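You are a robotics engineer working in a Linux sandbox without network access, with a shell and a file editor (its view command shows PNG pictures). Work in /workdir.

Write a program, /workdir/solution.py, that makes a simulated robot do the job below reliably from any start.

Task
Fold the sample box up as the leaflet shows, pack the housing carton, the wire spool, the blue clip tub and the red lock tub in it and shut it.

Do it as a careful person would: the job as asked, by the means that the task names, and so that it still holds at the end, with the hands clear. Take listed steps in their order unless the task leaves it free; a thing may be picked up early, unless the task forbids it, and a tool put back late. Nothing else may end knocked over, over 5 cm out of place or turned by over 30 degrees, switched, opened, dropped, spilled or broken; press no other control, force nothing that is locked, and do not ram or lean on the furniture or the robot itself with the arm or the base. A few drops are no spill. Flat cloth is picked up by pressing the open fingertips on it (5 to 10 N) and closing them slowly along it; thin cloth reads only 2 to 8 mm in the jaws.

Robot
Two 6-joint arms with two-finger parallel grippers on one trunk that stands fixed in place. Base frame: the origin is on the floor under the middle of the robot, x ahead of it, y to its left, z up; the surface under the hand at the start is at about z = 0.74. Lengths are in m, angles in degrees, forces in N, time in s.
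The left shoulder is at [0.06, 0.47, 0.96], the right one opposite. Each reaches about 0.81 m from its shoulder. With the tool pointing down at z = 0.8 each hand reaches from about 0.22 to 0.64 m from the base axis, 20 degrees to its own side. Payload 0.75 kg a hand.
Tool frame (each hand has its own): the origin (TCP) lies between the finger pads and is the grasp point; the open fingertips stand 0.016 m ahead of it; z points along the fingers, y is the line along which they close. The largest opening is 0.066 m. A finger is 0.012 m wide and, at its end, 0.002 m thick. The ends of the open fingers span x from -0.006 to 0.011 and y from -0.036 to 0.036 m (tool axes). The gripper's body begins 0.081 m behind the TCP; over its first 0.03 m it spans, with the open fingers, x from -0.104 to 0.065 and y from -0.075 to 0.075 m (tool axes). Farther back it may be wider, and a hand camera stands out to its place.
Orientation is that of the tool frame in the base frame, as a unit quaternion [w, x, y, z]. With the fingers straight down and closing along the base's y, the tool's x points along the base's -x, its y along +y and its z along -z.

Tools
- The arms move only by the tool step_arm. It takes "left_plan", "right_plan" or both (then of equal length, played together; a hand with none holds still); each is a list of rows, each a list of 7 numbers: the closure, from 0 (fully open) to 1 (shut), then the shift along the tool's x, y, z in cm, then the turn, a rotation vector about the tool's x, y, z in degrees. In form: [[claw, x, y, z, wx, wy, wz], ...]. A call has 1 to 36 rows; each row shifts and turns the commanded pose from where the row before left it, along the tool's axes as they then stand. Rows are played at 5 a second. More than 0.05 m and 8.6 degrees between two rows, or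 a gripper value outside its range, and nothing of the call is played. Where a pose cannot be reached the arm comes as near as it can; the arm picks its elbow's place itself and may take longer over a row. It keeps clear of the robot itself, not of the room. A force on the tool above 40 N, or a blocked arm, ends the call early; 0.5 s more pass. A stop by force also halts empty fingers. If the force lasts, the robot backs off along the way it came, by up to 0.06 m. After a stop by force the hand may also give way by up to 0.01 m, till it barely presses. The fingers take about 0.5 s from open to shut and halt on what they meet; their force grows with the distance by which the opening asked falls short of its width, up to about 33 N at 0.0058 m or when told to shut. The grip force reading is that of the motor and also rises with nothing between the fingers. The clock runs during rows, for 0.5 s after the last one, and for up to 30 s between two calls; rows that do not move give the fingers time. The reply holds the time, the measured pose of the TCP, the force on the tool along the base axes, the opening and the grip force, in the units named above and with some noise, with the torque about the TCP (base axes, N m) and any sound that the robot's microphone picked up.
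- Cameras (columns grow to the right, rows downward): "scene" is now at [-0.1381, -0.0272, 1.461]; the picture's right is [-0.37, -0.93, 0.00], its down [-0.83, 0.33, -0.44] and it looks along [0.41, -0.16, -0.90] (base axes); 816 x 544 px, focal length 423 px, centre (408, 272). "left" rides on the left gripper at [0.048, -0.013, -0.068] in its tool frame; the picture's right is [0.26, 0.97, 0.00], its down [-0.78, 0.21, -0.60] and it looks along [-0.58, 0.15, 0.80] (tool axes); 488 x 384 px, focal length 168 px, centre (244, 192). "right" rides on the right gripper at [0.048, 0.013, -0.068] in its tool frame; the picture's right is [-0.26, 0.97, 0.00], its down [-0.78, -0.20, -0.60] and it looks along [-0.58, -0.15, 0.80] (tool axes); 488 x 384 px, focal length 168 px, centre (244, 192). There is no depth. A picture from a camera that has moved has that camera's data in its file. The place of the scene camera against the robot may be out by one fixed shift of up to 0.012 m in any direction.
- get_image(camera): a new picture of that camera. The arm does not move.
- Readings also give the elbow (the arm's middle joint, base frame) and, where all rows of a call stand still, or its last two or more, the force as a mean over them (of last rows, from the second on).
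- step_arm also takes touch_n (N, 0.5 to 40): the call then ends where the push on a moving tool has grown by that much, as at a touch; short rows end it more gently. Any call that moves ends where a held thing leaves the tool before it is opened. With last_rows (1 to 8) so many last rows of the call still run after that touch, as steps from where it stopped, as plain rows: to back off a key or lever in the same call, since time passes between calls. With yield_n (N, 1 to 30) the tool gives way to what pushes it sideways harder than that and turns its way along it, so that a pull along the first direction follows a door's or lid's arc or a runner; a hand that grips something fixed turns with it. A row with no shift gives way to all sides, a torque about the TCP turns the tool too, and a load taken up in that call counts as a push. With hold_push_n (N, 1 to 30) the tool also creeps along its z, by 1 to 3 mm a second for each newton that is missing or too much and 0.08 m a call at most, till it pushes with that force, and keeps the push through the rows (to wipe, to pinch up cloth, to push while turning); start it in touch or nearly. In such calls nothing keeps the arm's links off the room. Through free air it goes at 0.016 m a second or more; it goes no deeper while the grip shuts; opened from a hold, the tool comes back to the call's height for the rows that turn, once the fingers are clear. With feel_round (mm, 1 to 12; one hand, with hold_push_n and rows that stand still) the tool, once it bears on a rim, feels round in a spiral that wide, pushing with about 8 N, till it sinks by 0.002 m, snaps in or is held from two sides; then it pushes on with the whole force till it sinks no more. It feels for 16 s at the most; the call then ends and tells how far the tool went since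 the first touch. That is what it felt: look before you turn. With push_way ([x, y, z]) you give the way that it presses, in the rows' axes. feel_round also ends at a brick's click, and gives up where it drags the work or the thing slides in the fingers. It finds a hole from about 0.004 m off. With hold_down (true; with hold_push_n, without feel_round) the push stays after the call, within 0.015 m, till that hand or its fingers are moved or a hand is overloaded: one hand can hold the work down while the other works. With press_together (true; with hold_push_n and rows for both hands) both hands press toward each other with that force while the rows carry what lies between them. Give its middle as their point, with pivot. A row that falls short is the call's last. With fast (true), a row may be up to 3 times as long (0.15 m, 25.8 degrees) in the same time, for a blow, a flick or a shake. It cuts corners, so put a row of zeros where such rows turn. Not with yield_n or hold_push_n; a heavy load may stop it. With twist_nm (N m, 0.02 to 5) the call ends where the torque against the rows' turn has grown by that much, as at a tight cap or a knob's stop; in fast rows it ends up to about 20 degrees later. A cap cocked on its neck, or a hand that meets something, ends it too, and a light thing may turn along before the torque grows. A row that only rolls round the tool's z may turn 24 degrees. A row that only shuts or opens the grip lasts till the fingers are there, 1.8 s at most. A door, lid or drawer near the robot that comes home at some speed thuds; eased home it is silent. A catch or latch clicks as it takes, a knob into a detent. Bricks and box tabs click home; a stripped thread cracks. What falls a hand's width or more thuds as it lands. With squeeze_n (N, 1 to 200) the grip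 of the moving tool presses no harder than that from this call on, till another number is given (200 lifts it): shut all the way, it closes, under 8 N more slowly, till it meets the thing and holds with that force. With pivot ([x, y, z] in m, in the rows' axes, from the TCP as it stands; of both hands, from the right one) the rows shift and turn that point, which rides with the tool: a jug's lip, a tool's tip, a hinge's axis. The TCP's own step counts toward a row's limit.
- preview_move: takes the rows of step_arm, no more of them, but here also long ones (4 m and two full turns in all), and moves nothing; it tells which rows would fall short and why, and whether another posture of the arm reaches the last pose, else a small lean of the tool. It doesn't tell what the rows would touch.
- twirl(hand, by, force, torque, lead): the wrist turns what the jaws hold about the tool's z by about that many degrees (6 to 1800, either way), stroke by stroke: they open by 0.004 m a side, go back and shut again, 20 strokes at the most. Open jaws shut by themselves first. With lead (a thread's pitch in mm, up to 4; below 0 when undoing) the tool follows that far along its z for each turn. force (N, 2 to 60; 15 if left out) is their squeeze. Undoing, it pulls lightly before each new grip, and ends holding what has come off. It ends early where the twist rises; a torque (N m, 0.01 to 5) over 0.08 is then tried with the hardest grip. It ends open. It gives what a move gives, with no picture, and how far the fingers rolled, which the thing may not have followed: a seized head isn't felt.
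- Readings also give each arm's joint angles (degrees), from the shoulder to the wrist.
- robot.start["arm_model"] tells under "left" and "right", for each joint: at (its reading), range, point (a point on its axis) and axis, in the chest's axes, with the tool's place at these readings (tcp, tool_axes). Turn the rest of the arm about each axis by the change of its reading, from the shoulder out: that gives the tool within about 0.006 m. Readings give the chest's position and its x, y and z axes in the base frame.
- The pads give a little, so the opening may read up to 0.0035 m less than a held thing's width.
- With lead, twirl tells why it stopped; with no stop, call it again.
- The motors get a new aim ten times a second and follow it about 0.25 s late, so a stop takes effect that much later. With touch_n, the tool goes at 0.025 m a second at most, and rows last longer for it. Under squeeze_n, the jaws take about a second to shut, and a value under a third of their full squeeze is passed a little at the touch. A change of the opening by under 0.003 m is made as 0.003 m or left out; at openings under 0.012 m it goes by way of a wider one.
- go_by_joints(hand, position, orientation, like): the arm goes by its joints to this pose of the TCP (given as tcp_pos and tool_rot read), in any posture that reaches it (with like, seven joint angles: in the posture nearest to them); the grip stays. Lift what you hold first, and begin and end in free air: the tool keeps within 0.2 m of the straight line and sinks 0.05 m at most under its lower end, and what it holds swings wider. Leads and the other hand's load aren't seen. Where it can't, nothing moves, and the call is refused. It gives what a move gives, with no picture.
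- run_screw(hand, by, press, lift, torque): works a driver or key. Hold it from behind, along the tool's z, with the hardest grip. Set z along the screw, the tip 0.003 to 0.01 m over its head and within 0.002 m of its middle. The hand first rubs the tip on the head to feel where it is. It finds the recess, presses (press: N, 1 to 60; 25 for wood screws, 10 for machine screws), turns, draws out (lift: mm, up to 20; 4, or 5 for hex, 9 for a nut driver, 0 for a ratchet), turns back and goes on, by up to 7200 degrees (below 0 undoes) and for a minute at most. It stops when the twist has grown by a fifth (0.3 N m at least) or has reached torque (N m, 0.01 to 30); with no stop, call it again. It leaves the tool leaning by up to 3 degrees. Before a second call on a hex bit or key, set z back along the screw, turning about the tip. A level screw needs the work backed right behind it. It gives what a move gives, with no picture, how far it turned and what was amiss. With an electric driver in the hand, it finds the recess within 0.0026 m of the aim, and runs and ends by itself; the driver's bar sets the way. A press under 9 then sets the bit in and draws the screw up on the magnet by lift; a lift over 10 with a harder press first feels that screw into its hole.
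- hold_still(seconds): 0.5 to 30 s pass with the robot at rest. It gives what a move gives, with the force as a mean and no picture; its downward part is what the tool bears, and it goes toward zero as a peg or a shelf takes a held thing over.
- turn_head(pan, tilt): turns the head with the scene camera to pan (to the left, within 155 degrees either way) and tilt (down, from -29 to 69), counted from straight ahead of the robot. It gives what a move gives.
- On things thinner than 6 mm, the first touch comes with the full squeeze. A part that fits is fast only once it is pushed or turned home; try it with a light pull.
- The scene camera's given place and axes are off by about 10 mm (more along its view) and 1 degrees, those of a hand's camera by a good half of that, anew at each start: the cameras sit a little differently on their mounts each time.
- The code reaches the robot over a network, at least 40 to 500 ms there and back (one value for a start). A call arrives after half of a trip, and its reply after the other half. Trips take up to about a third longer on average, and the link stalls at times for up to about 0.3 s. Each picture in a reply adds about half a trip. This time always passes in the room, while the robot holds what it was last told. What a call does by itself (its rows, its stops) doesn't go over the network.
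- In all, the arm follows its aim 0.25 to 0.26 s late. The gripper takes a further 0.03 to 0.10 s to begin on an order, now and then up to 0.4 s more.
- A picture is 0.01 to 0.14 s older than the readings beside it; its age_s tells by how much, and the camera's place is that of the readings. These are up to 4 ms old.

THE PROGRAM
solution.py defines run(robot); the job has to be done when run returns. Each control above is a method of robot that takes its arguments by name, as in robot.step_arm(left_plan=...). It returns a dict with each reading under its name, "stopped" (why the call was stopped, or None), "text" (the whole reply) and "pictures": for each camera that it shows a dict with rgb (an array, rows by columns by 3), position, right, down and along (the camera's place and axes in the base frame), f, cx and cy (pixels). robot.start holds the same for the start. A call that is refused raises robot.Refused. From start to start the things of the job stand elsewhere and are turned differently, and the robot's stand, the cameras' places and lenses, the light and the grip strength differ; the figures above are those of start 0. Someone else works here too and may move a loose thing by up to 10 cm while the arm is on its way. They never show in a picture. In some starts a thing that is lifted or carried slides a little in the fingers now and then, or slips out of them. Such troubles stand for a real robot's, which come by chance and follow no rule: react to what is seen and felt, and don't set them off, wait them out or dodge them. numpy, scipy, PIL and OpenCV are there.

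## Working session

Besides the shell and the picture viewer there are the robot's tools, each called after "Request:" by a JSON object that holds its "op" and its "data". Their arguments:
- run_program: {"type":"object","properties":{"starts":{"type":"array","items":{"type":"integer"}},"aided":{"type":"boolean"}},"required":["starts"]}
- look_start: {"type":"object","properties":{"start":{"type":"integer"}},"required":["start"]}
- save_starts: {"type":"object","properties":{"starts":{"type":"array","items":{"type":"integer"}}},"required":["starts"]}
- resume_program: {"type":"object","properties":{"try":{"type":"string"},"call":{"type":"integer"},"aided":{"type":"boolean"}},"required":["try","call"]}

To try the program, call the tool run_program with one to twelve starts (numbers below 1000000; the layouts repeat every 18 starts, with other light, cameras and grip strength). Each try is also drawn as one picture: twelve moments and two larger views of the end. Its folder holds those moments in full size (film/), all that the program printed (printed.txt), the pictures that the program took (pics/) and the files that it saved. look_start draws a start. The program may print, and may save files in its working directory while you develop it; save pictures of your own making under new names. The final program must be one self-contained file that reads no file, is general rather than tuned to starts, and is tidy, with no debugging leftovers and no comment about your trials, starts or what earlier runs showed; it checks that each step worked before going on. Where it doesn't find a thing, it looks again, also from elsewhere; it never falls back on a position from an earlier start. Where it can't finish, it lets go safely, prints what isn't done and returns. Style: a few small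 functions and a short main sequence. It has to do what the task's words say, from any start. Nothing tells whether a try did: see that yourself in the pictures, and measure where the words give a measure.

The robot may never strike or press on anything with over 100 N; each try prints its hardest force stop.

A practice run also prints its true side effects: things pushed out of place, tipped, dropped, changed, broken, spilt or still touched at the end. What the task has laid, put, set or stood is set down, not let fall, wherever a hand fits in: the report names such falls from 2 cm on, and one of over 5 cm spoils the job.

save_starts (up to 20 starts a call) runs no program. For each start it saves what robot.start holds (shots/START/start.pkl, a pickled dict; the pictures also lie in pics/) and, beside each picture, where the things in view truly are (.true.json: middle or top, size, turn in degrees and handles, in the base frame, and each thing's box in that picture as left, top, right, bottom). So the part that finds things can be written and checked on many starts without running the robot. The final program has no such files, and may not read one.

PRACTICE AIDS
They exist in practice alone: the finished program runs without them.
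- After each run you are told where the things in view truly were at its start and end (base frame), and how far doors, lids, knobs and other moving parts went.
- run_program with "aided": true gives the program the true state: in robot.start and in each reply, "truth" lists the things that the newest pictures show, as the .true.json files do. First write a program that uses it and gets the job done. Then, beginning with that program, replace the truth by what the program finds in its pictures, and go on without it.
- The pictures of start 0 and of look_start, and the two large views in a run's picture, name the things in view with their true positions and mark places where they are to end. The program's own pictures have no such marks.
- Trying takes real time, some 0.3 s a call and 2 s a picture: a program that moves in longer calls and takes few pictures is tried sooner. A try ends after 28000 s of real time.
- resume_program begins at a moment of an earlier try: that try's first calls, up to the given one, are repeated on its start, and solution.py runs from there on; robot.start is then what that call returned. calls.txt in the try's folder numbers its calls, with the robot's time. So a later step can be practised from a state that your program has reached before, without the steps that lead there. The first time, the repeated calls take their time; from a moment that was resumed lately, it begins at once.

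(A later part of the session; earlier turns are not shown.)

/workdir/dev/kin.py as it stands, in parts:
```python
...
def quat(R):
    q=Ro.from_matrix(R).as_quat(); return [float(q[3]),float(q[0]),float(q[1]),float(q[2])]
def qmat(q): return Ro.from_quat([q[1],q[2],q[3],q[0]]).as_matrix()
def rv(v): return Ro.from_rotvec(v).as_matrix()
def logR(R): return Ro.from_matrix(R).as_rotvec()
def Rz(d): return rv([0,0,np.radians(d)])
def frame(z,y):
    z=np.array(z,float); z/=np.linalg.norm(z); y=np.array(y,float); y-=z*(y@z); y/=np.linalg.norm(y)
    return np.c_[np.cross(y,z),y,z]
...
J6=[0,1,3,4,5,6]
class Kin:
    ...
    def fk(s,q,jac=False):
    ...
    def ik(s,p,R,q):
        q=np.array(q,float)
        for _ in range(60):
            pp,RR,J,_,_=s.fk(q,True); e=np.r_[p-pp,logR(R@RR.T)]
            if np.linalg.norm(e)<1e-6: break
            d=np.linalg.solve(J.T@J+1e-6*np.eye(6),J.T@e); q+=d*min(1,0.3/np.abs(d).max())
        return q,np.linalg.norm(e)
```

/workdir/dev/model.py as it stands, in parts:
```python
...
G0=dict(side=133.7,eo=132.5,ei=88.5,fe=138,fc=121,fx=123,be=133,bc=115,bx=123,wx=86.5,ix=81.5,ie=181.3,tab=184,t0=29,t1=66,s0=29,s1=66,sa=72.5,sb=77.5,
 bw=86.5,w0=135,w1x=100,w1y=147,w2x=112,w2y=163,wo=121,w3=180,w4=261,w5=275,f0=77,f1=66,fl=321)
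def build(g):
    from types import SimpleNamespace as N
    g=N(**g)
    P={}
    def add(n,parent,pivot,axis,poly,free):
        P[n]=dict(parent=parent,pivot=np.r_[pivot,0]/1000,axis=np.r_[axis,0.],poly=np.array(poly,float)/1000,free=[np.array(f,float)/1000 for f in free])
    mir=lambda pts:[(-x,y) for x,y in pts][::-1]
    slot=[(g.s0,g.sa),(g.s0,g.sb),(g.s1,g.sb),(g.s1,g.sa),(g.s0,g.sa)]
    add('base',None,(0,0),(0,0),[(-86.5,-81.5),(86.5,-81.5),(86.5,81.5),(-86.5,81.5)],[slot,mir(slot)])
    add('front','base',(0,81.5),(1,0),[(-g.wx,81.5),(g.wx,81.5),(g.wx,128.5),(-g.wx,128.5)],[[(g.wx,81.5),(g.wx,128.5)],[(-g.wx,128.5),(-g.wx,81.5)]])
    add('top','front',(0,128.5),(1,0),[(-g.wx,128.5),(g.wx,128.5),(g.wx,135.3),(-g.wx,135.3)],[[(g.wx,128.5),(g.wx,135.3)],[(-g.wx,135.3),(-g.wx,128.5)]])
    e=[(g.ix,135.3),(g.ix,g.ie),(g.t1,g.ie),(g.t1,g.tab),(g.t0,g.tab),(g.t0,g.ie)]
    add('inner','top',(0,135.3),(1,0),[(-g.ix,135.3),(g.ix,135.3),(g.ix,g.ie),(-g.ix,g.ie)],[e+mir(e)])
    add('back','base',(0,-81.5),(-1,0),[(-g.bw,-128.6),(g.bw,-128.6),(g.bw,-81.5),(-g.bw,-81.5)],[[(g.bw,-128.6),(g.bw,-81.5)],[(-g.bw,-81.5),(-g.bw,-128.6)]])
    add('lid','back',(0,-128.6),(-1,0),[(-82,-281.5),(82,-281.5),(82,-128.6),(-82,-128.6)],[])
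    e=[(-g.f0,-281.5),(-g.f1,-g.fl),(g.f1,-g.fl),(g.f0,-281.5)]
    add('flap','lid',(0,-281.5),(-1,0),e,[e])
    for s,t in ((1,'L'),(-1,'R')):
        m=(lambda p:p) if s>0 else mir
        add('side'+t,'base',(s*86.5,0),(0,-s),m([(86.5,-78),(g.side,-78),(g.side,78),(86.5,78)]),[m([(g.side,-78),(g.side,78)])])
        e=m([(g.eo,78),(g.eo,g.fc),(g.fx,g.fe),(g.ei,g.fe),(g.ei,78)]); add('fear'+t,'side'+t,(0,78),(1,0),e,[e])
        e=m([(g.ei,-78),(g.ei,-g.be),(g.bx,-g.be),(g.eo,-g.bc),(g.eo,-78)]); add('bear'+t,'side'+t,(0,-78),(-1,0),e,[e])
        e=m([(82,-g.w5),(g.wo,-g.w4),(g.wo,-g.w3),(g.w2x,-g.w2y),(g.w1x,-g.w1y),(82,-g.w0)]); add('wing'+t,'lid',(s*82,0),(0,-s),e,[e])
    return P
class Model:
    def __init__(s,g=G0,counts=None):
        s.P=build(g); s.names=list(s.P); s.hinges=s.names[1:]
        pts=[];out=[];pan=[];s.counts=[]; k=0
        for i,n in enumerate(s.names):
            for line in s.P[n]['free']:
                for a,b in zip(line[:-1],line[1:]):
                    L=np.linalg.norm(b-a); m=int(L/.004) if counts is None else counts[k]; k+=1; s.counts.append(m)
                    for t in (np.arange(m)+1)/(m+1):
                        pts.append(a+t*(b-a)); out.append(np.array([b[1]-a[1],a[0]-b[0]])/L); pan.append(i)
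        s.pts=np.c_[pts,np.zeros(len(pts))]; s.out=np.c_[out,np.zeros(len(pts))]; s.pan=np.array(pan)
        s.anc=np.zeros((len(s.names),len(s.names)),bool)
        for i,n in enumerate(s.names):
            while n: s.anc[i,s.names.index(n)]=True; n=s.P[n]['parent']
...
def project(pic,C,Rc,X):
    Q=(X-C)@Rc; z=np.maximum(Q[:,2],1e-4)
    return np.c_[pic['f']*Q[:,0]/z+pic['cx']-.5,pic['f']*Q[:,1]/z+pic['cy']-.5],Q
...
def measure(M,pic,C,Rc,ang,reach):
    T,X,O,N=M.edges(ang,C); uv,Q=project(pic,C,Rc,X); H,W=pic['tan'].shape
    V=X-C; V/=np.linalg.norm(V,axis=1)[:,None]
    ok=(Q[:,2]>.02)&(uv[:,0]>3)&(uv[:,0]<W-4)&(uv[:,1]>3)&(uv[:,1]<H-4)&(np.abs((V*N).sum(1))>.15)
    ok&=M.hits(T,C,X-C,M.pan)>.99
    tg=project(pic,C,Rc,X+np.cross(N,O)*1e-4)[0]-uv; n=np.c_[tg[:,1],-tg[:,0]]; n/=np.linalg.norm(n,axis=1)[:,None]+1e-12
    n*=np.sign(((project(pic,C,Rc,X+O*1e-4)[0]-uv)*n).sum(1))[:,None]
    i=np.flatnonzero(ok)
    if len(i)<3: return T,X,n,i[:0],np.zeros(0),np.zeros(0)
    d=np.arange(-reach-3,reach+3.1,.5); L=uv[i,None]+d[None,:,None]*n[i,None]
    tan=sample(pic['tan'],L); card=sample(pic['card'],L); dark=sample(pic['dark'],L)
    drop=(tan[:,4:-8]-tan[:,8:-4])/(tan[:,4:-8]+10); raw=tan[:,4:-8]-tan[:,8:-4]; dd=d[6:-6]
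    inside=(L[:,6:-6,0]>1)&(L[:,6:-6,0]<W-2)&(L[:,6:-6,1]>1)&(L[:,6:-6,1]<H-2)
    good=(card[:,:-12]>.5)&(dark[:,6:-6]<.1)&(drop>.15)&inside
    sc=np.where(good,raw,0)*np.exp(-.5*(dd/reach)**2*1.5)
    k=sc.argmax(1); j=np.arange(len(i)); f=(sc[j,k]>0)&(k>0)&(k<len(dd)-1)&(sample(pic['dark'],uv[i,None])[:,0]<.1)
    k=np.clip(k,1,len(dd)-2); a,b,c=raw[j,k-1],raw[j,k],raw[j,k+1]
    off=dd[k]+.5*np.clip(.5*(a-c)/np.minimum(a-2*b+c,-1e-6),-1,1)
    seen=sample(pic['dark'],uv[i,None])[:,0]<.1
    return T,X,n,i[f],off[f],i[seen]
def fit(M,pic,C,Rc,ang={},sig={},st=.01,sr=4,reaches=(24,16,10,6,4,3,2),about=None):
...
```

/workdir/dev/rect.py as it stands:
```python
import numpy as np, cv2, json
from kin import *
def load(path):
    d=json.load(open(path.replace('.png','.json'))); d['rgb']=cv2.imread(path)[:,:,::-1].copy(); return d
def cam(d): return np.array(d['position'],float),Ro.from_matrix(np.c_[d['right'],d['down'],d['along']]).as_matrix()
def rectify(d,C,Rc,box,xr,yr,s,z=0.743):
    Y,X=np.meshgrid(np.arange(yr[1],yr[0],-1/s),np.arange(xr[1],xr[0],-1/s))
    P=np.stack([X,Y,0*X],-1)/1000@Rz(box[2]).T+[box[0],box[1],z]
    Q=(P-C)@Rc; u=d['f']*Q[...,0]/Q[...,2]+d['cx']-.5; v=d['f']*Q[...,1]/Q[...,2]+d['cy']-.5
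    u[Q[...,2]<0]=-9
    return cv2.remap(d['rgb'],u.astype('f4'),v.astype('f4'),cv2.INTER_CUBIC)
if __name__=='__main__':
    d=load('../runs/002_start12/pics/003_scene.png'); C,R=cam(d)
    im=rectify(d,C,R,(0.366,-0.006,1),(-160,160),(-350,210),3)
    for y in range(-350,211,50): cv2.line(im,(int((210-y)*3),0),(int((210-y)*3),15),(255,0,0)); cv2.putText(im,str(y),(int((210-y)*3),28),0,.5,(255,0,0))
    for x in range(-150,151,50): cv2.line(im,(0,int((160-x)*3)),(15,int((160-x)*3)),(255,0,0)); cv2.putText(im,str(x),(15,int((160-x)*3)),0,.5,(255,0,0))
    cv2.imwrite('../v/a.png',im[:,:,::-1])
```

View /workdir/v/a.png

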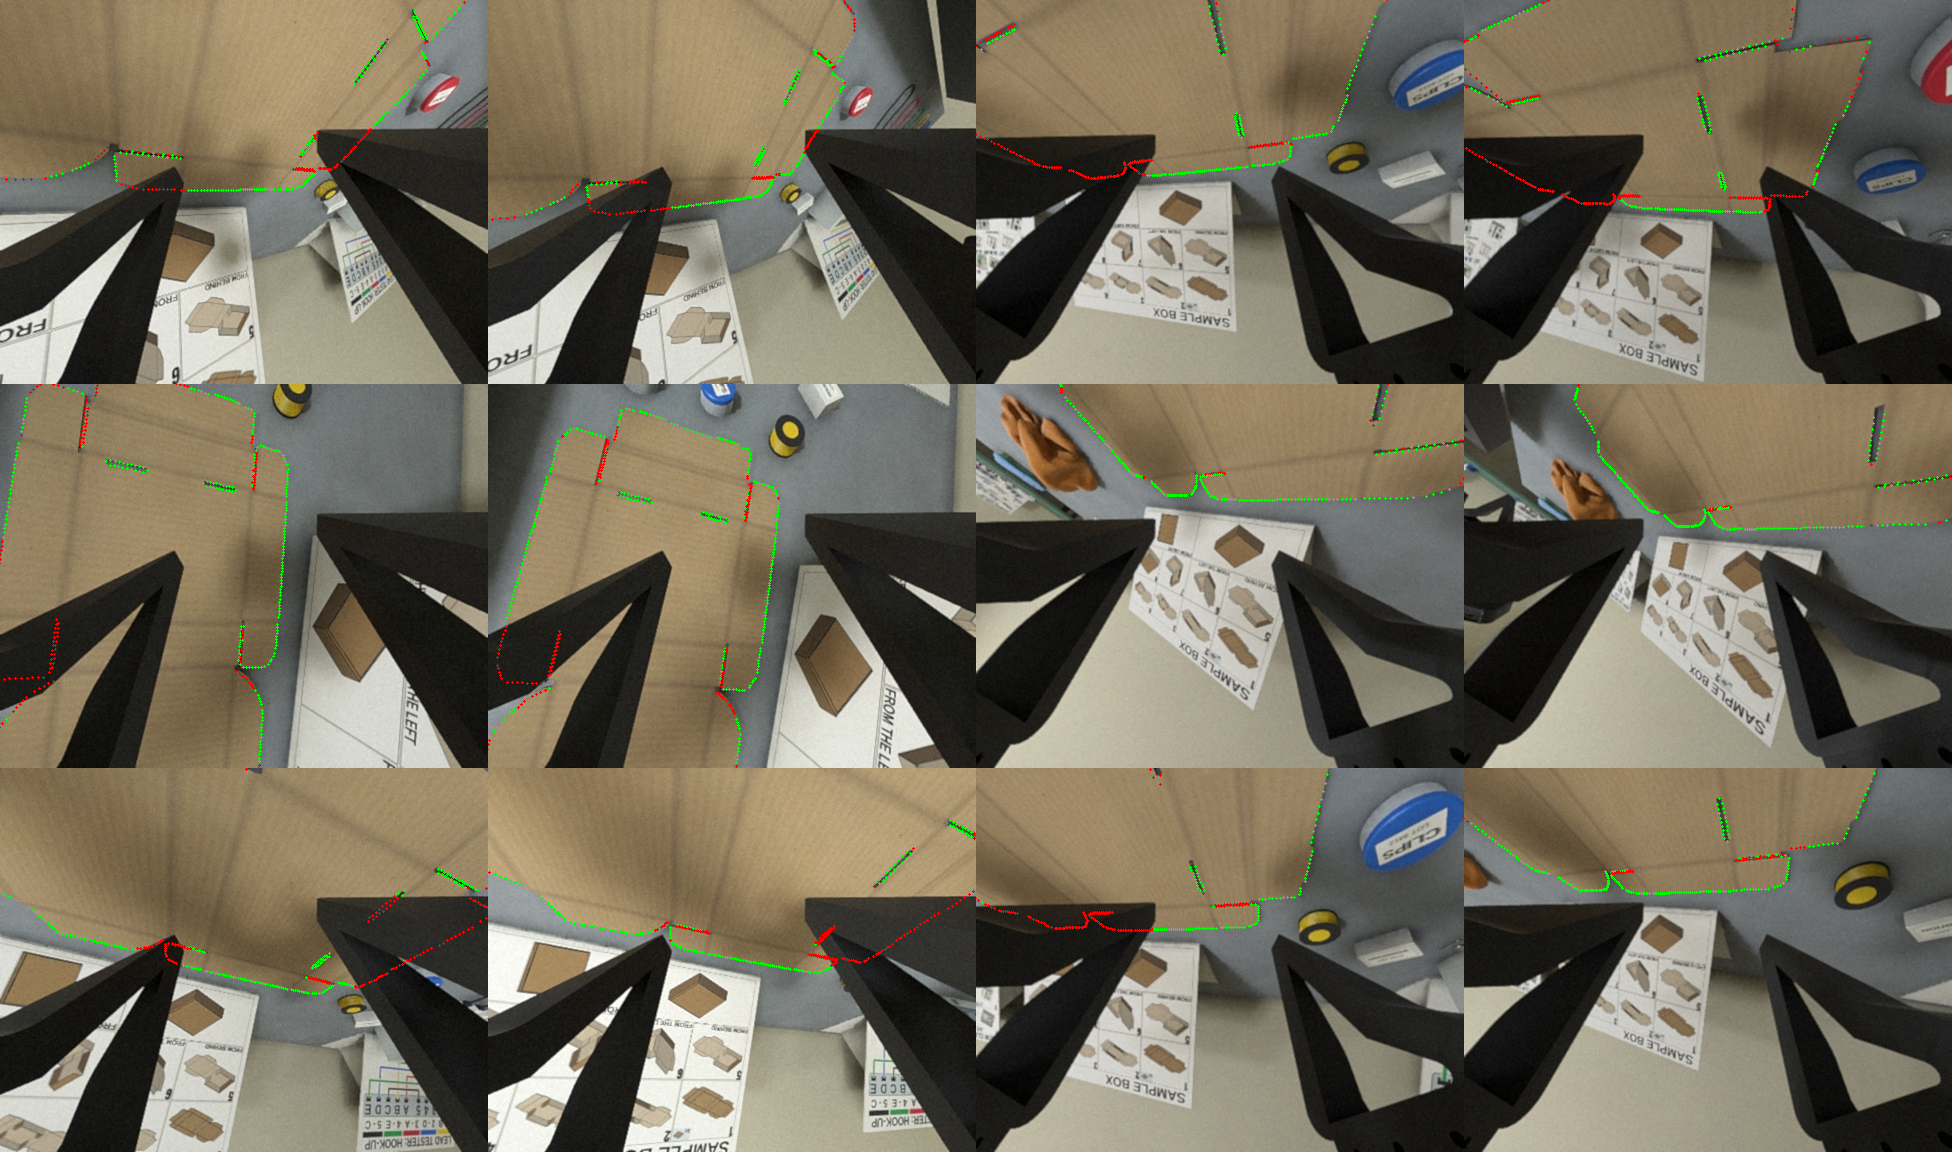

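```bash
cd /workdir/dev; cat > a4.py <<'E'
from model import *
import model
np.set_printoptions(precision=2,suppress=True,linewidth=200)
OUT=pickle.load(open('fits.pkl','rb')); g=dict(G0); keys=[k for k in g if k!='side']
Z=[o[4] for o in OUT]
for it in range(4):
    M=Model(g); Ms=[Model({**g,k:g[k]+.1},M.counts) for k in keys]
    n=len(keys)+4; A=np.diag(np.r_[np.ones(n-4)/3**2,1/.1**2,1/.1**2,1/3**2,1]); b=np.zeros(n); tot=0;rms=[]
    for k,o in enumerate(OUT):
        pic=o[3]; z=fit(M,pic,Z[k]['C'],Z[k]['R'],st=.05,sr=20,reaches=(6,4,3,3)); Z[k]=z; tot+=z['n']; rms.append(z['rms'])
        i=z['i']; X=z['X']; nn=z['nrm']; C,R=z['C'],z['R']; uv,Q=project(pic,C,R,X); f=pic['f']
        gg=np.c_[nn*f/Q[:,2:],-(nn*Q[:,:2]).sum(1)*f/Q[:,2]**2]@R.T
        Jp=np.c_[-gg,-np.cross(X-C,gg)]
        xy=Q[:,:2]/Q[:,2:]; rad=(xy*nn).sum(1)*f
        Jg=np.c_[np.array([((m.pts-M.pts)[i]*gg).sum(1)/.1 for m in Ms]).T,rad*(xy**2).sum(1),rad,(gg*M.out[i]).sum(1)*((C-X)*M.out[i]).sum(1).__gt__(0)*1e-3,np.ones(len(i))]
        w=1/(1+(z['r']/1.)**2)**2; P=np.linalg.inv(Jp.T@(Jp*w[:,None])); Jr=Jg-Jp@P@(Jp.T@(Jg*w[:,None]))
        A+=Jr.T@(Jr*w[:,None]); b+=Jr.T@(w*z['r'])
    d=np.linalg.solve(A,b); sd=np.sqrt(np.diag(np.linalg.inv(A)))*.5
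    for k,v in zip(keys,d): g[k]+=v
    print(tot,np.mean(rms),'k1,f,facing,bias',np.array2string(d[-4:],precision=4),np.array2string(sd[-4:],precision=4))
print({k:(round(float(g[k]),1),round(float(s),1)) for k,s in zip(keys,sd)})
pickle.dump(g,open('g.pkl','wb'))
E
time python3 a4.py
```

```text
6678 0.344974107747208 k1,f,facing,bias [ 0.      0.0033  0.2292 -0.4151] [0.0004 0.0009 0.0605 0.0308]
7304 0.3144371541274914 k1,f,facing,bias [-0.0003  0.0029  0.174  -0.4172] [0.0004 0.0008 0.0453 0.0271]
7298 0.32540630613080546 k1,f,facing,bias [-0.0004  0.003   0.1644 -0.4311] [0.0004 0.0008 0.0453 0.0271]
7238 0.3285359920756911 k1,f,facing,bias [-0.0003  0.0031  0.1645 -0.4389] [0.0004 0.0008 0.0458 0.0277]
{'eo': (131.8, 0.0), 'ei': (89.4, 0.1), 'fe': (137.3, 0.4), 'fc': (117.0, 0.5), 'fx': (121.7, 0.1), 'be': (133.9, 0.4), 'bc': (113.3, 0.5), 'bx': (121.7, 0.2), 'wx': (87.9, 0.0), 'ix': (83.0, 0.0), 'ie': (179.4, 0.4), 'tab': (182.4, 0.4), 't0': (29.0, 1.5), 't1': (66.0, 1.5), 's0': (29.6, 1.5), 's1': (65.3, 1.5), 'sa': (72.0, 0.4), 'sb': (75.7, 0.4), 'bw': (86.6, 0.0), 'w0': (133.3, 0.5), 'w1x': (99.0, 0.4), 'w1y': (142.3, 0.5), 'w2x': (111.9, 0.6), 'w2y': (159.7, 0.9), 'wo': (121.3, 0.1), 'w3': (178.4, 0.5), 'w4': (260.7, 0.5), 'w5': (276.0, 0.5), 'f0': (77.8, 0.2), 'f1': (65.8, 0.2), 'fl': (321.4, 0.5)}
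real	0m2.025s
user	0m2.095s
sys	0m0.101s
```

```bash
cd /workdir/dev; python3 - <<'E'
import re
s=open('model.py').read()
a=s.index('G0=dict'); b=s.index('def build')
s=s[:a]+'''G0=dict(side=133.7,eo=131.8,ei=89.4,fe=138,fc=117.7,fx=121.7,be=133.2,bc=112.6,bx=121.7,wx=87.9,ix=83,ie=180.1,tab=183.1,t0=29,t1=66,s0=29.6,s1=65.3,sa=72.7,sb=76.5,
 bw=86.6,w0=132.6,w1x=99,w1y=141.6,w2x=111.9,w2y=159,wo=121.3,w3=177.7,w4=260,w5=275.3,f0=77.8,f1=65.8,fl=320.7)
'''+s[b:]
s=s.replace("m=int(L/.004) if","m=max(1,int(L/.004)) if").replace("off=dd[k]+.5*","off=dd[k]+.4+.5*")
open('model.py','w').write(s)
E
python3 a3.py >/dev/null; python3 a4.py | tail -2
cat > a5.py <<'E'
from model import *
from rect import cam
from scipy.optimize import least_squares
np.set_printoptions(precision=1,suppress=True,linewidth=200)
OUT=pickle.load(open('fits.pkl','rb'))
for f,box in (('004_start12',(0.366,-0.006,1)),('004_start17',(0.405,-0.088,13))):
  m,L=pickle.load(open(f'../runs/{f}/log.pkl','rb'))
  for h in ('left','right'):
    K=Kin(m[h]); D=[o for o in OUT if o[0]==f and o[1]==h]
    def res(x,show=False):
        out=[]
        B=Rz(box[2]+x[14]); o=np.array([box[0]+x[12]/1000,box[1]+x[13]/1000,.7415])
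        for _,_,r,pic,z,pn,Rn in D:
            p=np.array(r[h+'_tcp_pos']); R=qmat(r[h+'_tool_rot']); C,Rc=cam(pic)
            q=np.radians(r[h+'_joint angles'])[J6]; p0,R0=K.fk(q); p1,R1=K.fk(q+np.radians(x[:6]))
            dR=R1@R0.T; pt=p+p1-p0; Rt=dR@R
            c=R.T@(C-p)+x[6:9]/1000; rc=rv(np.radians(x[9:12]))@R.T@Rc
            Cp=B.T@(pt+Rt@c-o); Rp=B.T@Rt@rc
            w=logR(Rp@z['R'].T); ab=z['C']+(z['R']@Rc.T)@(p-C); ap=Cp+(Rp@Rc.T)@(p-C)
            e=np.r_[ap-ab,w]; S=z['cov']+np.diag([.0005**2]*3+[.003**2]*3)
            out.append(np.linalg.solve(np.linalg.cholesky(S),e))
            if show: print('    ',e[:3]*1000,np.degrees(e[3:]))
        return np.r_[np.concatenate(out),x/np.r_[[2]*3,3,3,8,[4]*3,[.7]*3,.3,.3,.3]]
    s=least_squares(res,np.zeros(15)); print(f,h,'joints',s.x[:6],'cam',s.x[6:9],s.x[9:12],'cost',s.cost); res(s.x,True)
E
python3 a5.py
```

```text
7632 0.2433364402055707 k1,f,facing,bias [-0.0005  0.0029  0.1357 -0.0676] [0.0003 0.0007 0.0409 0.0211]
{'eo': (131.8, 0.0), 'ei': (89.5, 0.0), 'fe': (137.8, 0.4), 'fc': (117.5, 0.5), 'fx': (121.6, 0.1), 'be': (133.3, 0.4), 'bc': (112.9, 0.5), 'bx': (121.7, 0.2), 'wx': (87.9, 0.0), 'ix': (82.8, 0.0), 'ie': (179.9, 0.4), 'tab': (182.9, 0.4), 't0': (30.7, 0.1), 't1': (64.3, 0.2), 's0': (29.6, 0.1), 's1': (65.3, 0.1), 'sa': (72.5, 0.4), 'sb': (76.3, 0.4), 'bw': (86.6, 0.0), 'w0': (133.0, 0.4), 'w1x': (98.2, 0.4), 'w1y': (141.2, 0.5), 'w2x': (110.7, 0.5), 'w2y': (157.0, 0.8), 'wo': (121.3, 0.1), 'w3': (177.6, 0.5), 'w4': (260.2, 0.5), 'w5': (275.5, 0.5), 'f0': (77.5, 0.2), 'f1': (65.8, 0.2), 'fl': (320.8, 0.5)}
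004_start12 left joints [-1.8 -0.6  0.5  5.5 -0.4  4.4] cam [-5.5  3.6  0.8] [ 0.   0.1 -0.1] cost 7.117573070134022
     [0.1 0.  0.4] [-0.  0. -0.]
     [-0.1  0.1 -0.3] [ 0.  -0.2  0.1]
     [ 0.5  0.1 -0.8] [-0.   0.  -0.1]
     [ 0.6 -0.3 -0.1] [0.1 0.1 0. ]
     [0.1 0.8 0.4] [-0.3  0.2 -0. ]
     [-0.9  0.   0.3] [ 0.1 -0.1 -0.1]
     [ 0.  -0.1  0.1] [-0.1 -0.1  0.1]
     [-0.2 -0.1  0.1] [-0.1 -0.   0. ]
004_start12 right joints [-1.1  0.7 -1.   1.5  3.  -1.1] cam [-10.2  -3.2  10.3] [ 0.  -0.2 -0. ] cost 15.457017302283393
     [-0.1 -0.3 -0.5] [0.1 0.  0.1]
     [ 0.6 -0.5  0.1] [0.1 0.1 0.1]
     [-0.1  0.1 -0.1] [ 0.  -0.2 -0. ]
     [ 0.   0.  -0.3] [ 0.1 -0.1 -0. ]
     [-1.   0.8 -0.3] [-0.1 -0.1 -0.1]
     [-1.4  0.6 -0. ] [-0.1 -0.3 -0.1]
     [0.4 0.4 0.3] [-0.1 -0.2 -0.1]
     [-0.1 -0.3  0.2] [-0.2 -0.1 -0.2]
004_start17 left joints [ 0.1 -0.5  0.7  1.1 -1.7 -2.1] cam [-6.   2.9  7.2] [ 0.2 -0.9 -0. ] cost 6.9833158708601
     [-0.2  0.   0. ] [ 0.  -0.1  0. ]
     [ 0.3 -0.1  0.1] [ 0.  -0.1 -0. ]
     [ 0.5  0.2 -0.5] [-0.   0.1 -0.1]
     [ 0.8 -0.1 -0.4] [ 0.   0.1 -0. ]
     [-0.4 -0.   0.4] [-0.  -0.1 -0. ]
     [-0.5  0.3 -0.3] [-0.  0. -0.]
     [-0.2 -0.2  0.2] [0.1 0.  0.1]
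     [-0.1 -0.2  0.6] [0. 0. 0.]
004_start17 right joints [ 1.   0.7 -0.8 -3.5  0.6  2. ] cam [-1.4 -1.8 -2.4] [0.4 0.3 0.1] cost 6.944178317922431
     [-0.2 -0.5 -0.4] [ 0.1 -0.1  0. ]
     [-0.5 -0.4  0. ] [ 0.2 -0.1 -0. ]
     [ 0.4 -0.6  0.1] [0.2 0.1 0.2]
     [ 0.2 -0.5 -0.1] [0.2 0.1 0.2]
     [-0.   0.  -0.1] [ 0.  -0.1 -0.1]
     [-0.1 -0.4  0.4] [ 0.1 -0.  -0. ]
     [-0.1  0.1 -0.2] [ 0.1 -0.1  0.1]
     [ 0.1  0.1 -0.2] [ 0.1 -0.1 -0. ]
```

```bash
cd /workdir/dev; cat > a6.py <<'E'
from model import *
from rect import cam
np.set_printoptions(precision=1,suppress=True,linewidth=200)
T={'left':[],'right':[]}
for i in range(18):
    s=pickle.load(open(f'../shots/{i}/start.pkl','rb')); o=[]
    for h in ('left','right'):
        pic=s['pictures'][h]; C,Rc=cam(pic); p=np.array(s[h+'_tcp_pos']); R=qmat(s[h+'_tool_rot'])
        if i==0: globals()['R0'+h]=R.T@Rc
        o+=[R.T@(C-p)*1000,np.degrees(logR(R.T@Rc@globals()['R0'+h].T)),pic['f'],pic['rgb'].shape[:2]]
        im=cv2.resize(pic['rgb'][110:210,140:360],None,fx=2,fy=2); im=(255*(im/255.)**.6).astype('u1')
        for x in range(0,440,40): im[:,x]=(255,0,0)
        for y in range(0,200,40): im[y]=(255,0,0)
        T[h].append(im)
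    print(i,*o,s['pictures']['scene']['f'],s['pictures']['scene']['position'],s['head pan, tilt'])
cv2.imwrite('../v/a.png',np.vstack([np.hstack(T[h][i:i+4]) for h in T for i in (0,4,8)])[:,:,::-1])
print(np.array2string(R0left,precision=4),np.array2string(R0right,precision=4))
E
python3 a6.py
```

```text
0 [ 47.9 -11.9 -67.8] [0. 0. 0.] 167.8 (384, 488) [ 47.   13.2 -68.5] [0. 0. 0.] 167.8 (384, 488) 423.2 [-0.1 -0.   1.5] [-21.6, 63.8]
1 [ 48.3 -13.  -67.9] [ 0.  -0.   0.1] 167.8 (384, 488) [ 48.3  13.3 -68.5] [-0.   0.1  0.1] 167.8 (384, 488) 305.1 [-0.1  0.   1.5] [7.3, 52.2]
2 [ 47.6 -13.4 -67.7] [0.  0.2 0.1] 167.8 (384, 488) [ 48.4  12.6 -68.5] [-0.1  0.2  0. ] 167.8 (384, 488) 404.5 [-0.1 -0.   1.5] [-23.2, 58.5]
3 [ 47.9 -11.8 -67.9] [0.1 0.1 0. ] 167.8 (384, 488) [ 46.9  13.  -68.6] [-0.1  0.1  0.1] 167.8 (384, 488) 312.0 [-0.1  0.   1.5] [3.6, 51.2]
4 [ 47.9 -13.3 -67.9] [-0.1 -0.   0.1] 167.8 (384, 488) [ 48.2  12.9 -68.7] [0.  0.1 0.1] 167.8 (384, 488) 400.1 [-0.1 -0.   1.5] [-11.4, 50.2]
5 [ 48.3 -13.1 -67.8] [-0.1 -0.1 -0.1] 167.8 (384, 488) [ 48.   13.4 -68.5] [-0.1  0.  -0. ] 167.8 (384, 488) 369.0 [-0.1 -0.   1.5] [-4.2, 48.3]
6 [ 48.8 -12.6 -67.6] [-0.1  0.1 -0. ] 167.8 (384, 488) [ 47.7  13.2 -68.9] [-0.1  0.1 -0.1] 167.8 (384, 488) 408.6 [-0.1  0.   1.5] [12.0, 61.6]
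7 [ 48.4 -12.5 -67.6] [-0.  -0.1 -0. ] 167.8 (384, 488) [ 47.4  13.1 -68.7] [ 0.   0.2 -0. ] 167.8 (384, 488) 355.0 [-0.1  0.   1.5] [15.7, 51.9]
8 [ 48.4 -13.  -67.6] [ 0.   0.1 -0. ] 167.8 (384, 488) [ 50.6  13.9 -66.5] [ 0.1  0.1 -0. ] 167.8 (384, 488) 337.0 [-0.1  0.   1.5] [17.6, 60.6]
9 [ 47.6 -13.1 -67.7] [ 0.  -0.   0.1] 167.8 (384, 488) [ 48.1  12.8 -68.4] [0.  0.1 0. ] 167.8 (384, 488) 357.0 [-0.1 -0.   1.5] [-16.0, 49.2]
10 [ 46.6 -12.1 -67.8] [0.1 0.  0. ] 167.8 (384, 488) [ 47.   11.8 -68.4] [-0. -0.  0.] 167.8 (384, 488) 335.4 [-0.1 -0.   1.5] [-13.5, 54.6]
11 [ 48.7 -12.8 -67.9] [-0. -0.  0.] 167.8 (384, 488) [ 47.7  13.6 -68.7] [-0.1  0.1  0. ] 167.8 (384, 488) 325.3 [-0.1 -0.   1.5] [-15.8, 49.2]
12 [ 47.3 -11.5 -68. ] [-0.   0.1  0.1] 167.8 (384, 488) [ 46.7  12.8 -68.5] [-0.   0.   0.1] 167.8 (384, 488) 381.9 [-0.1 -0.   1.5] [-4.8, 58.9]
13 [ 48.3 -13.4 -67.6] [ 0.1 -0.1  0.1] 167.8 (384, 488) [ 48.2  13.  -68.4] [ 0. -0.  0.] 167.8 (384, 488) 318.3 [-0.1 -0.   1.5] [-28.1, 62.6]
14 [ 48.5 -12.2 -67.9] [-0.1 -0.1  0. ] 167.8 (384, 488) [ 47.5  13.4 -68.3] [-0.2 -0.   0.1] 167.8 (384, 488) 369.0 [-0.1 -0.   1.5] [-19.6, 62.3]
15 [ 46.8 -12.4 -67.8] [-0.  0.  0.] 167.8 (384, 488) [ 47.   12.  -68.4] [-0.1  0.1  0. ] 167.8 (384, 488) 353.5 [-0.1  0.   1.5] [20.0, 54.4]
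16 [ 46.7 -11.8 -67.5] [-0.  -0.1  0.1] 167.8 (384, 488) [ 46.6  12.5 -68.5] [0.  0.  0.2] 167.8 (384, 488) 304.4 [-0.1 -0.   1.5] [-11.8, 48.9]
17 [ 46.3 -13.3 -67.9] [0.1 0.2 0.1] 167.8 (384, 488) [ 47.9  11.6 -68.8] [0.  0.2 0.1] 167.8 (384, 488) 323.5 [-0.1  0.   1.5] [2.9, 40.3]
[[ 0.2569 -0.7755 -0.5767]
 [ 0.9664  0.2063  0.1531]
 [ 0.0002 -0.5966  0.8025]] [[-0.2554 -0.7752 -0.5778]
 [ 0.9668 -0.2042 -0.1535]
 [ 0.001  -0.5978  0.8016]]
```

View /workdir/v/a.png

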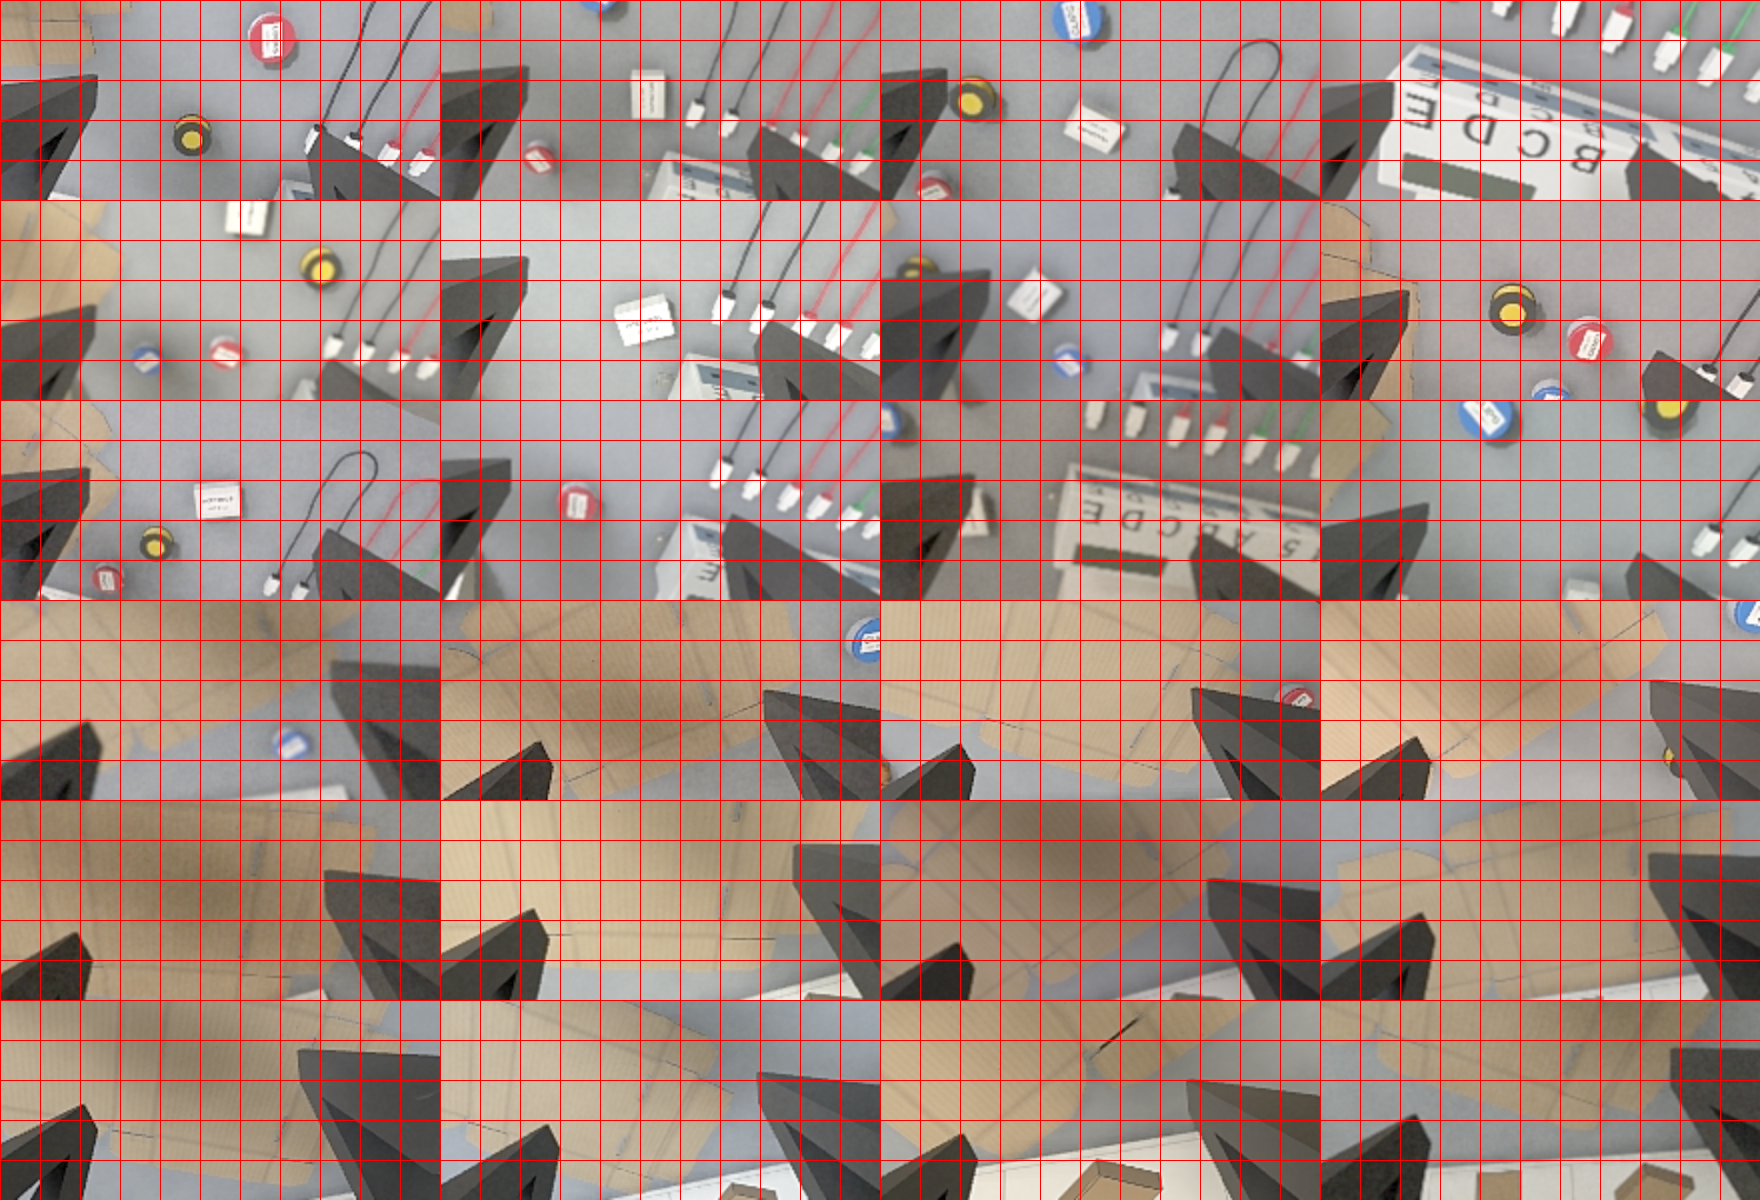

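```bash
cd /workdir/dev; python3 - <<'E'
s=open('model.py').read()
s=s.replace("t0=29,t1=66","t0=30.7,t1=64.3").replace("w1x=99,w1y=141.6,w2x=111.9,w2y=159","w1x=98.2,w1y=141.2,w2x=110.7,w2y=157").replace("ix=83,","ix=82.8,").replace("sa=72.7,sb=76.5","sa=72.6,sb=76.4").replace("w0=132.6","w0=133")
open('model.py','w').write(s)
E
cat > arm.py <<'E'
from model import *
TABLE=0.74
class Arm:
    def __init__(s,robot,h,r):
        s.robot=robot; s.h=h; s.K=Kin(r['arm_model'][h]) if 'arm_model' in r else None; s.off=np.zeros(6); s.mount=np.zeros(6); s.fr=1.0; s.claw=0.; s.dir=np.zeros(6)
        s.read(r); s.cmd=(s.p.copy(),s.R.copy()); s.qd=s.q.copy()
    def read(s,r):
        h=s.h; s.q=np.radians(r[h+'_joint angles'])[J6]; s.p=np.array(r[h+'_tcp_pos']); s.R=qmat(r[h+'_tool_rot']); s.F=np.array(r[h+'_contact_force']); s.open=r[h+'_opening']; s.grip=r[h+'_grasp_force']
    def true(s):
        p0,R0=s.K.fk(s.q); p1,R1=s.K.fk(s.q+s.off); return s.p+p1-p0,R1@R0.T@s.R
    def goal(s): return s.K.fk(s.qd+s.off)
    def lag(s,q):
        p,R,J,P,A=s.K.fk(q,True); g=np.cross(p-P,[0,0,-1]); g=(g*A).sum(1)
        sag=np.array([0,2.7*g[1],.9*g[2],2.6*g[3],1.8*g[4],0]); band=np.array([.18,.25+1.7*abs(g[1]),.48,.18,.28,.24])*s.fr
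        return np.radians(sag),np.radians(band),J
    def rows(s,path):
        """path: list of (p,R,claw,push) in the true frame"""
        out=[]
        for p,R,claw,push in path:
            q,e=s.K.ik(p,R,s.qd+s.off); q=q-s.off
            if e>1e-3 or (q<s.K.rng[:,0]).any() or (q>s.K.rng[:,1]).any(): raise RuntimeError(f'{s.h} unreachable {p} {np.degrees(q).round()}')
            s.dir=np.clip(s.dir+(q-s.qd)/np.radians(.06),-1,1); s.qd=q
            sag,band,J=s.lag(q)
            p1,R1=s.K.fk(q-sag+band*s.dir); p1=p1+push
            p0,R0=s.cmd; out.append([float(claw)]+[float(x) for x in np.r_[100*(R0.T@(p1-p0)),np.degrees(logR(R0.T@R1))]]); s.cmd=(p1,R1); s.claw=claw
        return out
    def line(s,way,step=.02,turn=5.5):
        """way: list of dicts p,R,claw,push,n"""
        p,R=getattr(s,'aim',None) or s.goal(); c=s.claw; u=getattr(s,'push',np.zeros(3)); path=[]
        for w in way:
            p1=np.array(w.get('p',p),float); R1=w.get('R',R); c1=w.get('claw',c); u1=np.array(w.get('push',u),float); o=np.array(w.get('pivot',[0,0,0]))
            a=logR(R.T@R1); A=p+R@o; B=p1+R1@o
            n=int(max(w.get('n',1),np.ceil(np.linalg.norm(p1-p)/w.get('step',step)),np.ceil(np.degrees(np.linalg.norm(a))/turn)))
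            for i in range(1,n+1):
                t=i/n; Rt=R@rv(a*t); path.append((A+(B-A)*t-Rt@o,Rt,c+(c1-c)*t,u+(u1-u)*t))
            p,R,c,u=p1,R1,c1,u1
        s.aim=(p,R); s.push=u
        return path
class Bot:
    def __init__(s,robot):
        s.robot=robot; s.A={h:Arm(robot,h,robot.start) for h in ('left','right')}; s.last=robot.start; s.log=[]; s.n=0
    def take(s,r):
        for a in s.A.values(): a.read(r)
        s.last=r; s.n+=1
        if r['stopped']: print('STOP',r['stopped'])
        return r
    def jump(s,h,p,R):
        a=s.A[h]; q,e=a.K.ik(np.array(p),R,a.qd+a.off); q=q-a.off; p1,R1=a.K.fk(q-a.lag(q)[0])
        like=np.degrees(np.insert(q,2,0)).tolist()
        s.take(s.robot.go_by_joints(hand=h,position=p1.tolist(),orientation=quat(R1),like=like))
        a.cmd=(p1,R1); a.dir=np.zeros(6); a.qd=q; a.aim=(np.array(p,float),R); a.push=np.zeros(3)
    def move(s,left=None,right=None,step=.02,**kw):
        plans={h:s.A[h].rows(s.A[h].line(w,step)) for h,w in (('left',left),('right',right)) if w}
        n=max(map(len,plans.values()))
        for h in plans: plans[h]+=[[float(s.A[h].claw)]+[0.]*6]*(n-len(plans[h]))
        for i in range(0,n,36):
            r=s.take(s.robot.step_arm(**{h+'_plan':plans[h][i:i+36] for h in plans},**kw))
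            if r['stopped']: break
        return r
    def pic(s,c,tag=''):
        r=s.robot.get_image(camera=c); s.n+=1; s.truth=r.get('truth'); s.log.append((s.n,tag,c,r['pictures'][c],s.last,s.truth)); return r['pictures'][c]
SH={'right side':'sideR','left side':'sideL','right front ear':'fearR','left front ear':'fearL','right back ear':'bearR','left back ear':'bearL','front wall':'front','wall top':'top','inner wall':'inner','back wall':'back','lid':'lid','lid flap':'flap','left lid wing':'wingL','right lid wing':'wingR'}
def tstate(t):
    o={}
    for x in t or []:
        if x['name']=='sample box': o['box']=(*x['centre'],round((x['yaw']+360)%360-180),x['tilt'])
        elif x['name'][11:] in SH and abs(x['now'])>.4: o[SH[x['name'][11:]]]=x['now']
    return o
def tool(az,tilt,close):
    """fingers point down, tilted by `tilt` toward heading az; y axis as near as can be to heading `close`"""
    a=np.radians(az); t=np.radians(tilt); c=np.radians(close)
    return frame([np.sin(t)*np.cos(a),np.sin(t)*np.sin(a),-np.cos(t)],[np.cos(c),np.sin(c),0])
E
cat > mk.sh <<'E'
#!/bin/bash
# usage: mk.sh file...  -> solution.py
cd /workdir/dev; cat kin.py model.py arm.py "$@" | grep -v -E "^from (kin|model|arm|rect) import" > ../solution.py; python3 -m py_compile ../solution.py
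E
chmod +x mk.sh
cat > e3.py <<'E'
def run(robot):
    B=Bot(robot); L,R_=B.A['left'],B.A['right']
    L.off=np.radians([-1.8,-0.6,0.5,5.5,-0.4,4.4]); R_.off=np.radians([-1.1,0.7,-1.,1.5,3.,-1.1])
    o=np.array([.366,-.006,TABLE]); Bx=Rz(1)
    W=lambda x,y,z: o+Bx@np.array([x,y,z])/1000
    def rep(tag,h='right'):
        a=B.A[h]; p,R=a.true(); print(B.n,tag,h[0],'tip',(Bx.T@(p+R@[0,0,.016]-o)*1000).round(1),'err',((p-a.aim[0])*1000).round(1),np.degrees(logR(R@a.aim[1].T)).round(1),'F',a.F,'op',a.open,tstate(B.last.get('truth')))
    def at(tip,R,**k): return dict(p=tip-R@[0,0,.016],R=R,pivot=[0,0,.016],**k)
    RL=tool(-75,35,15); RR=tool(90,25,0)
    B.jump('left',W(0,100,150),RL); B.jump('right',W(-150,-40,150),RR)
    B.move(left=[at(W(-20,40,30),RL,claw=1)],right=[at(W(-150,-40,30),RR,claw=1)]); rep('hover','left'); rep('hover')
    B.pic('scene')
    for z in (10,6,3,0,-3,-6):
        B.move(left=[at(W(-20,40,z+3),RL)],right=[at(W(-150,-40,z),RR)],step=.005); rep(z,'left'); rep(z)
    B.move(left=[dict(push=[0,0,-.008])],right=[at(W(-150,-40,0),RR)]); rep('hold','left')
    B.pic('right')
    for x in (-140,-135,-132,-129):
        B.move(right=[at(W(x,-40,0),RR)],step=.004); rep(x)
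    B.pic('right')
    for a in (5,10,20,30,45):
        t=np.radians(a); r=43
        B.move(right=[at(W(-86.5-r*np.cos(t),-40,r*np.sin(t)),RR)],step=.004); rep(('arc',a))
    B.pic('right'); B.pic('scene'); print(tstate(B.truth))
E
./mk.sh e3.py
```

```text
(no output)
```

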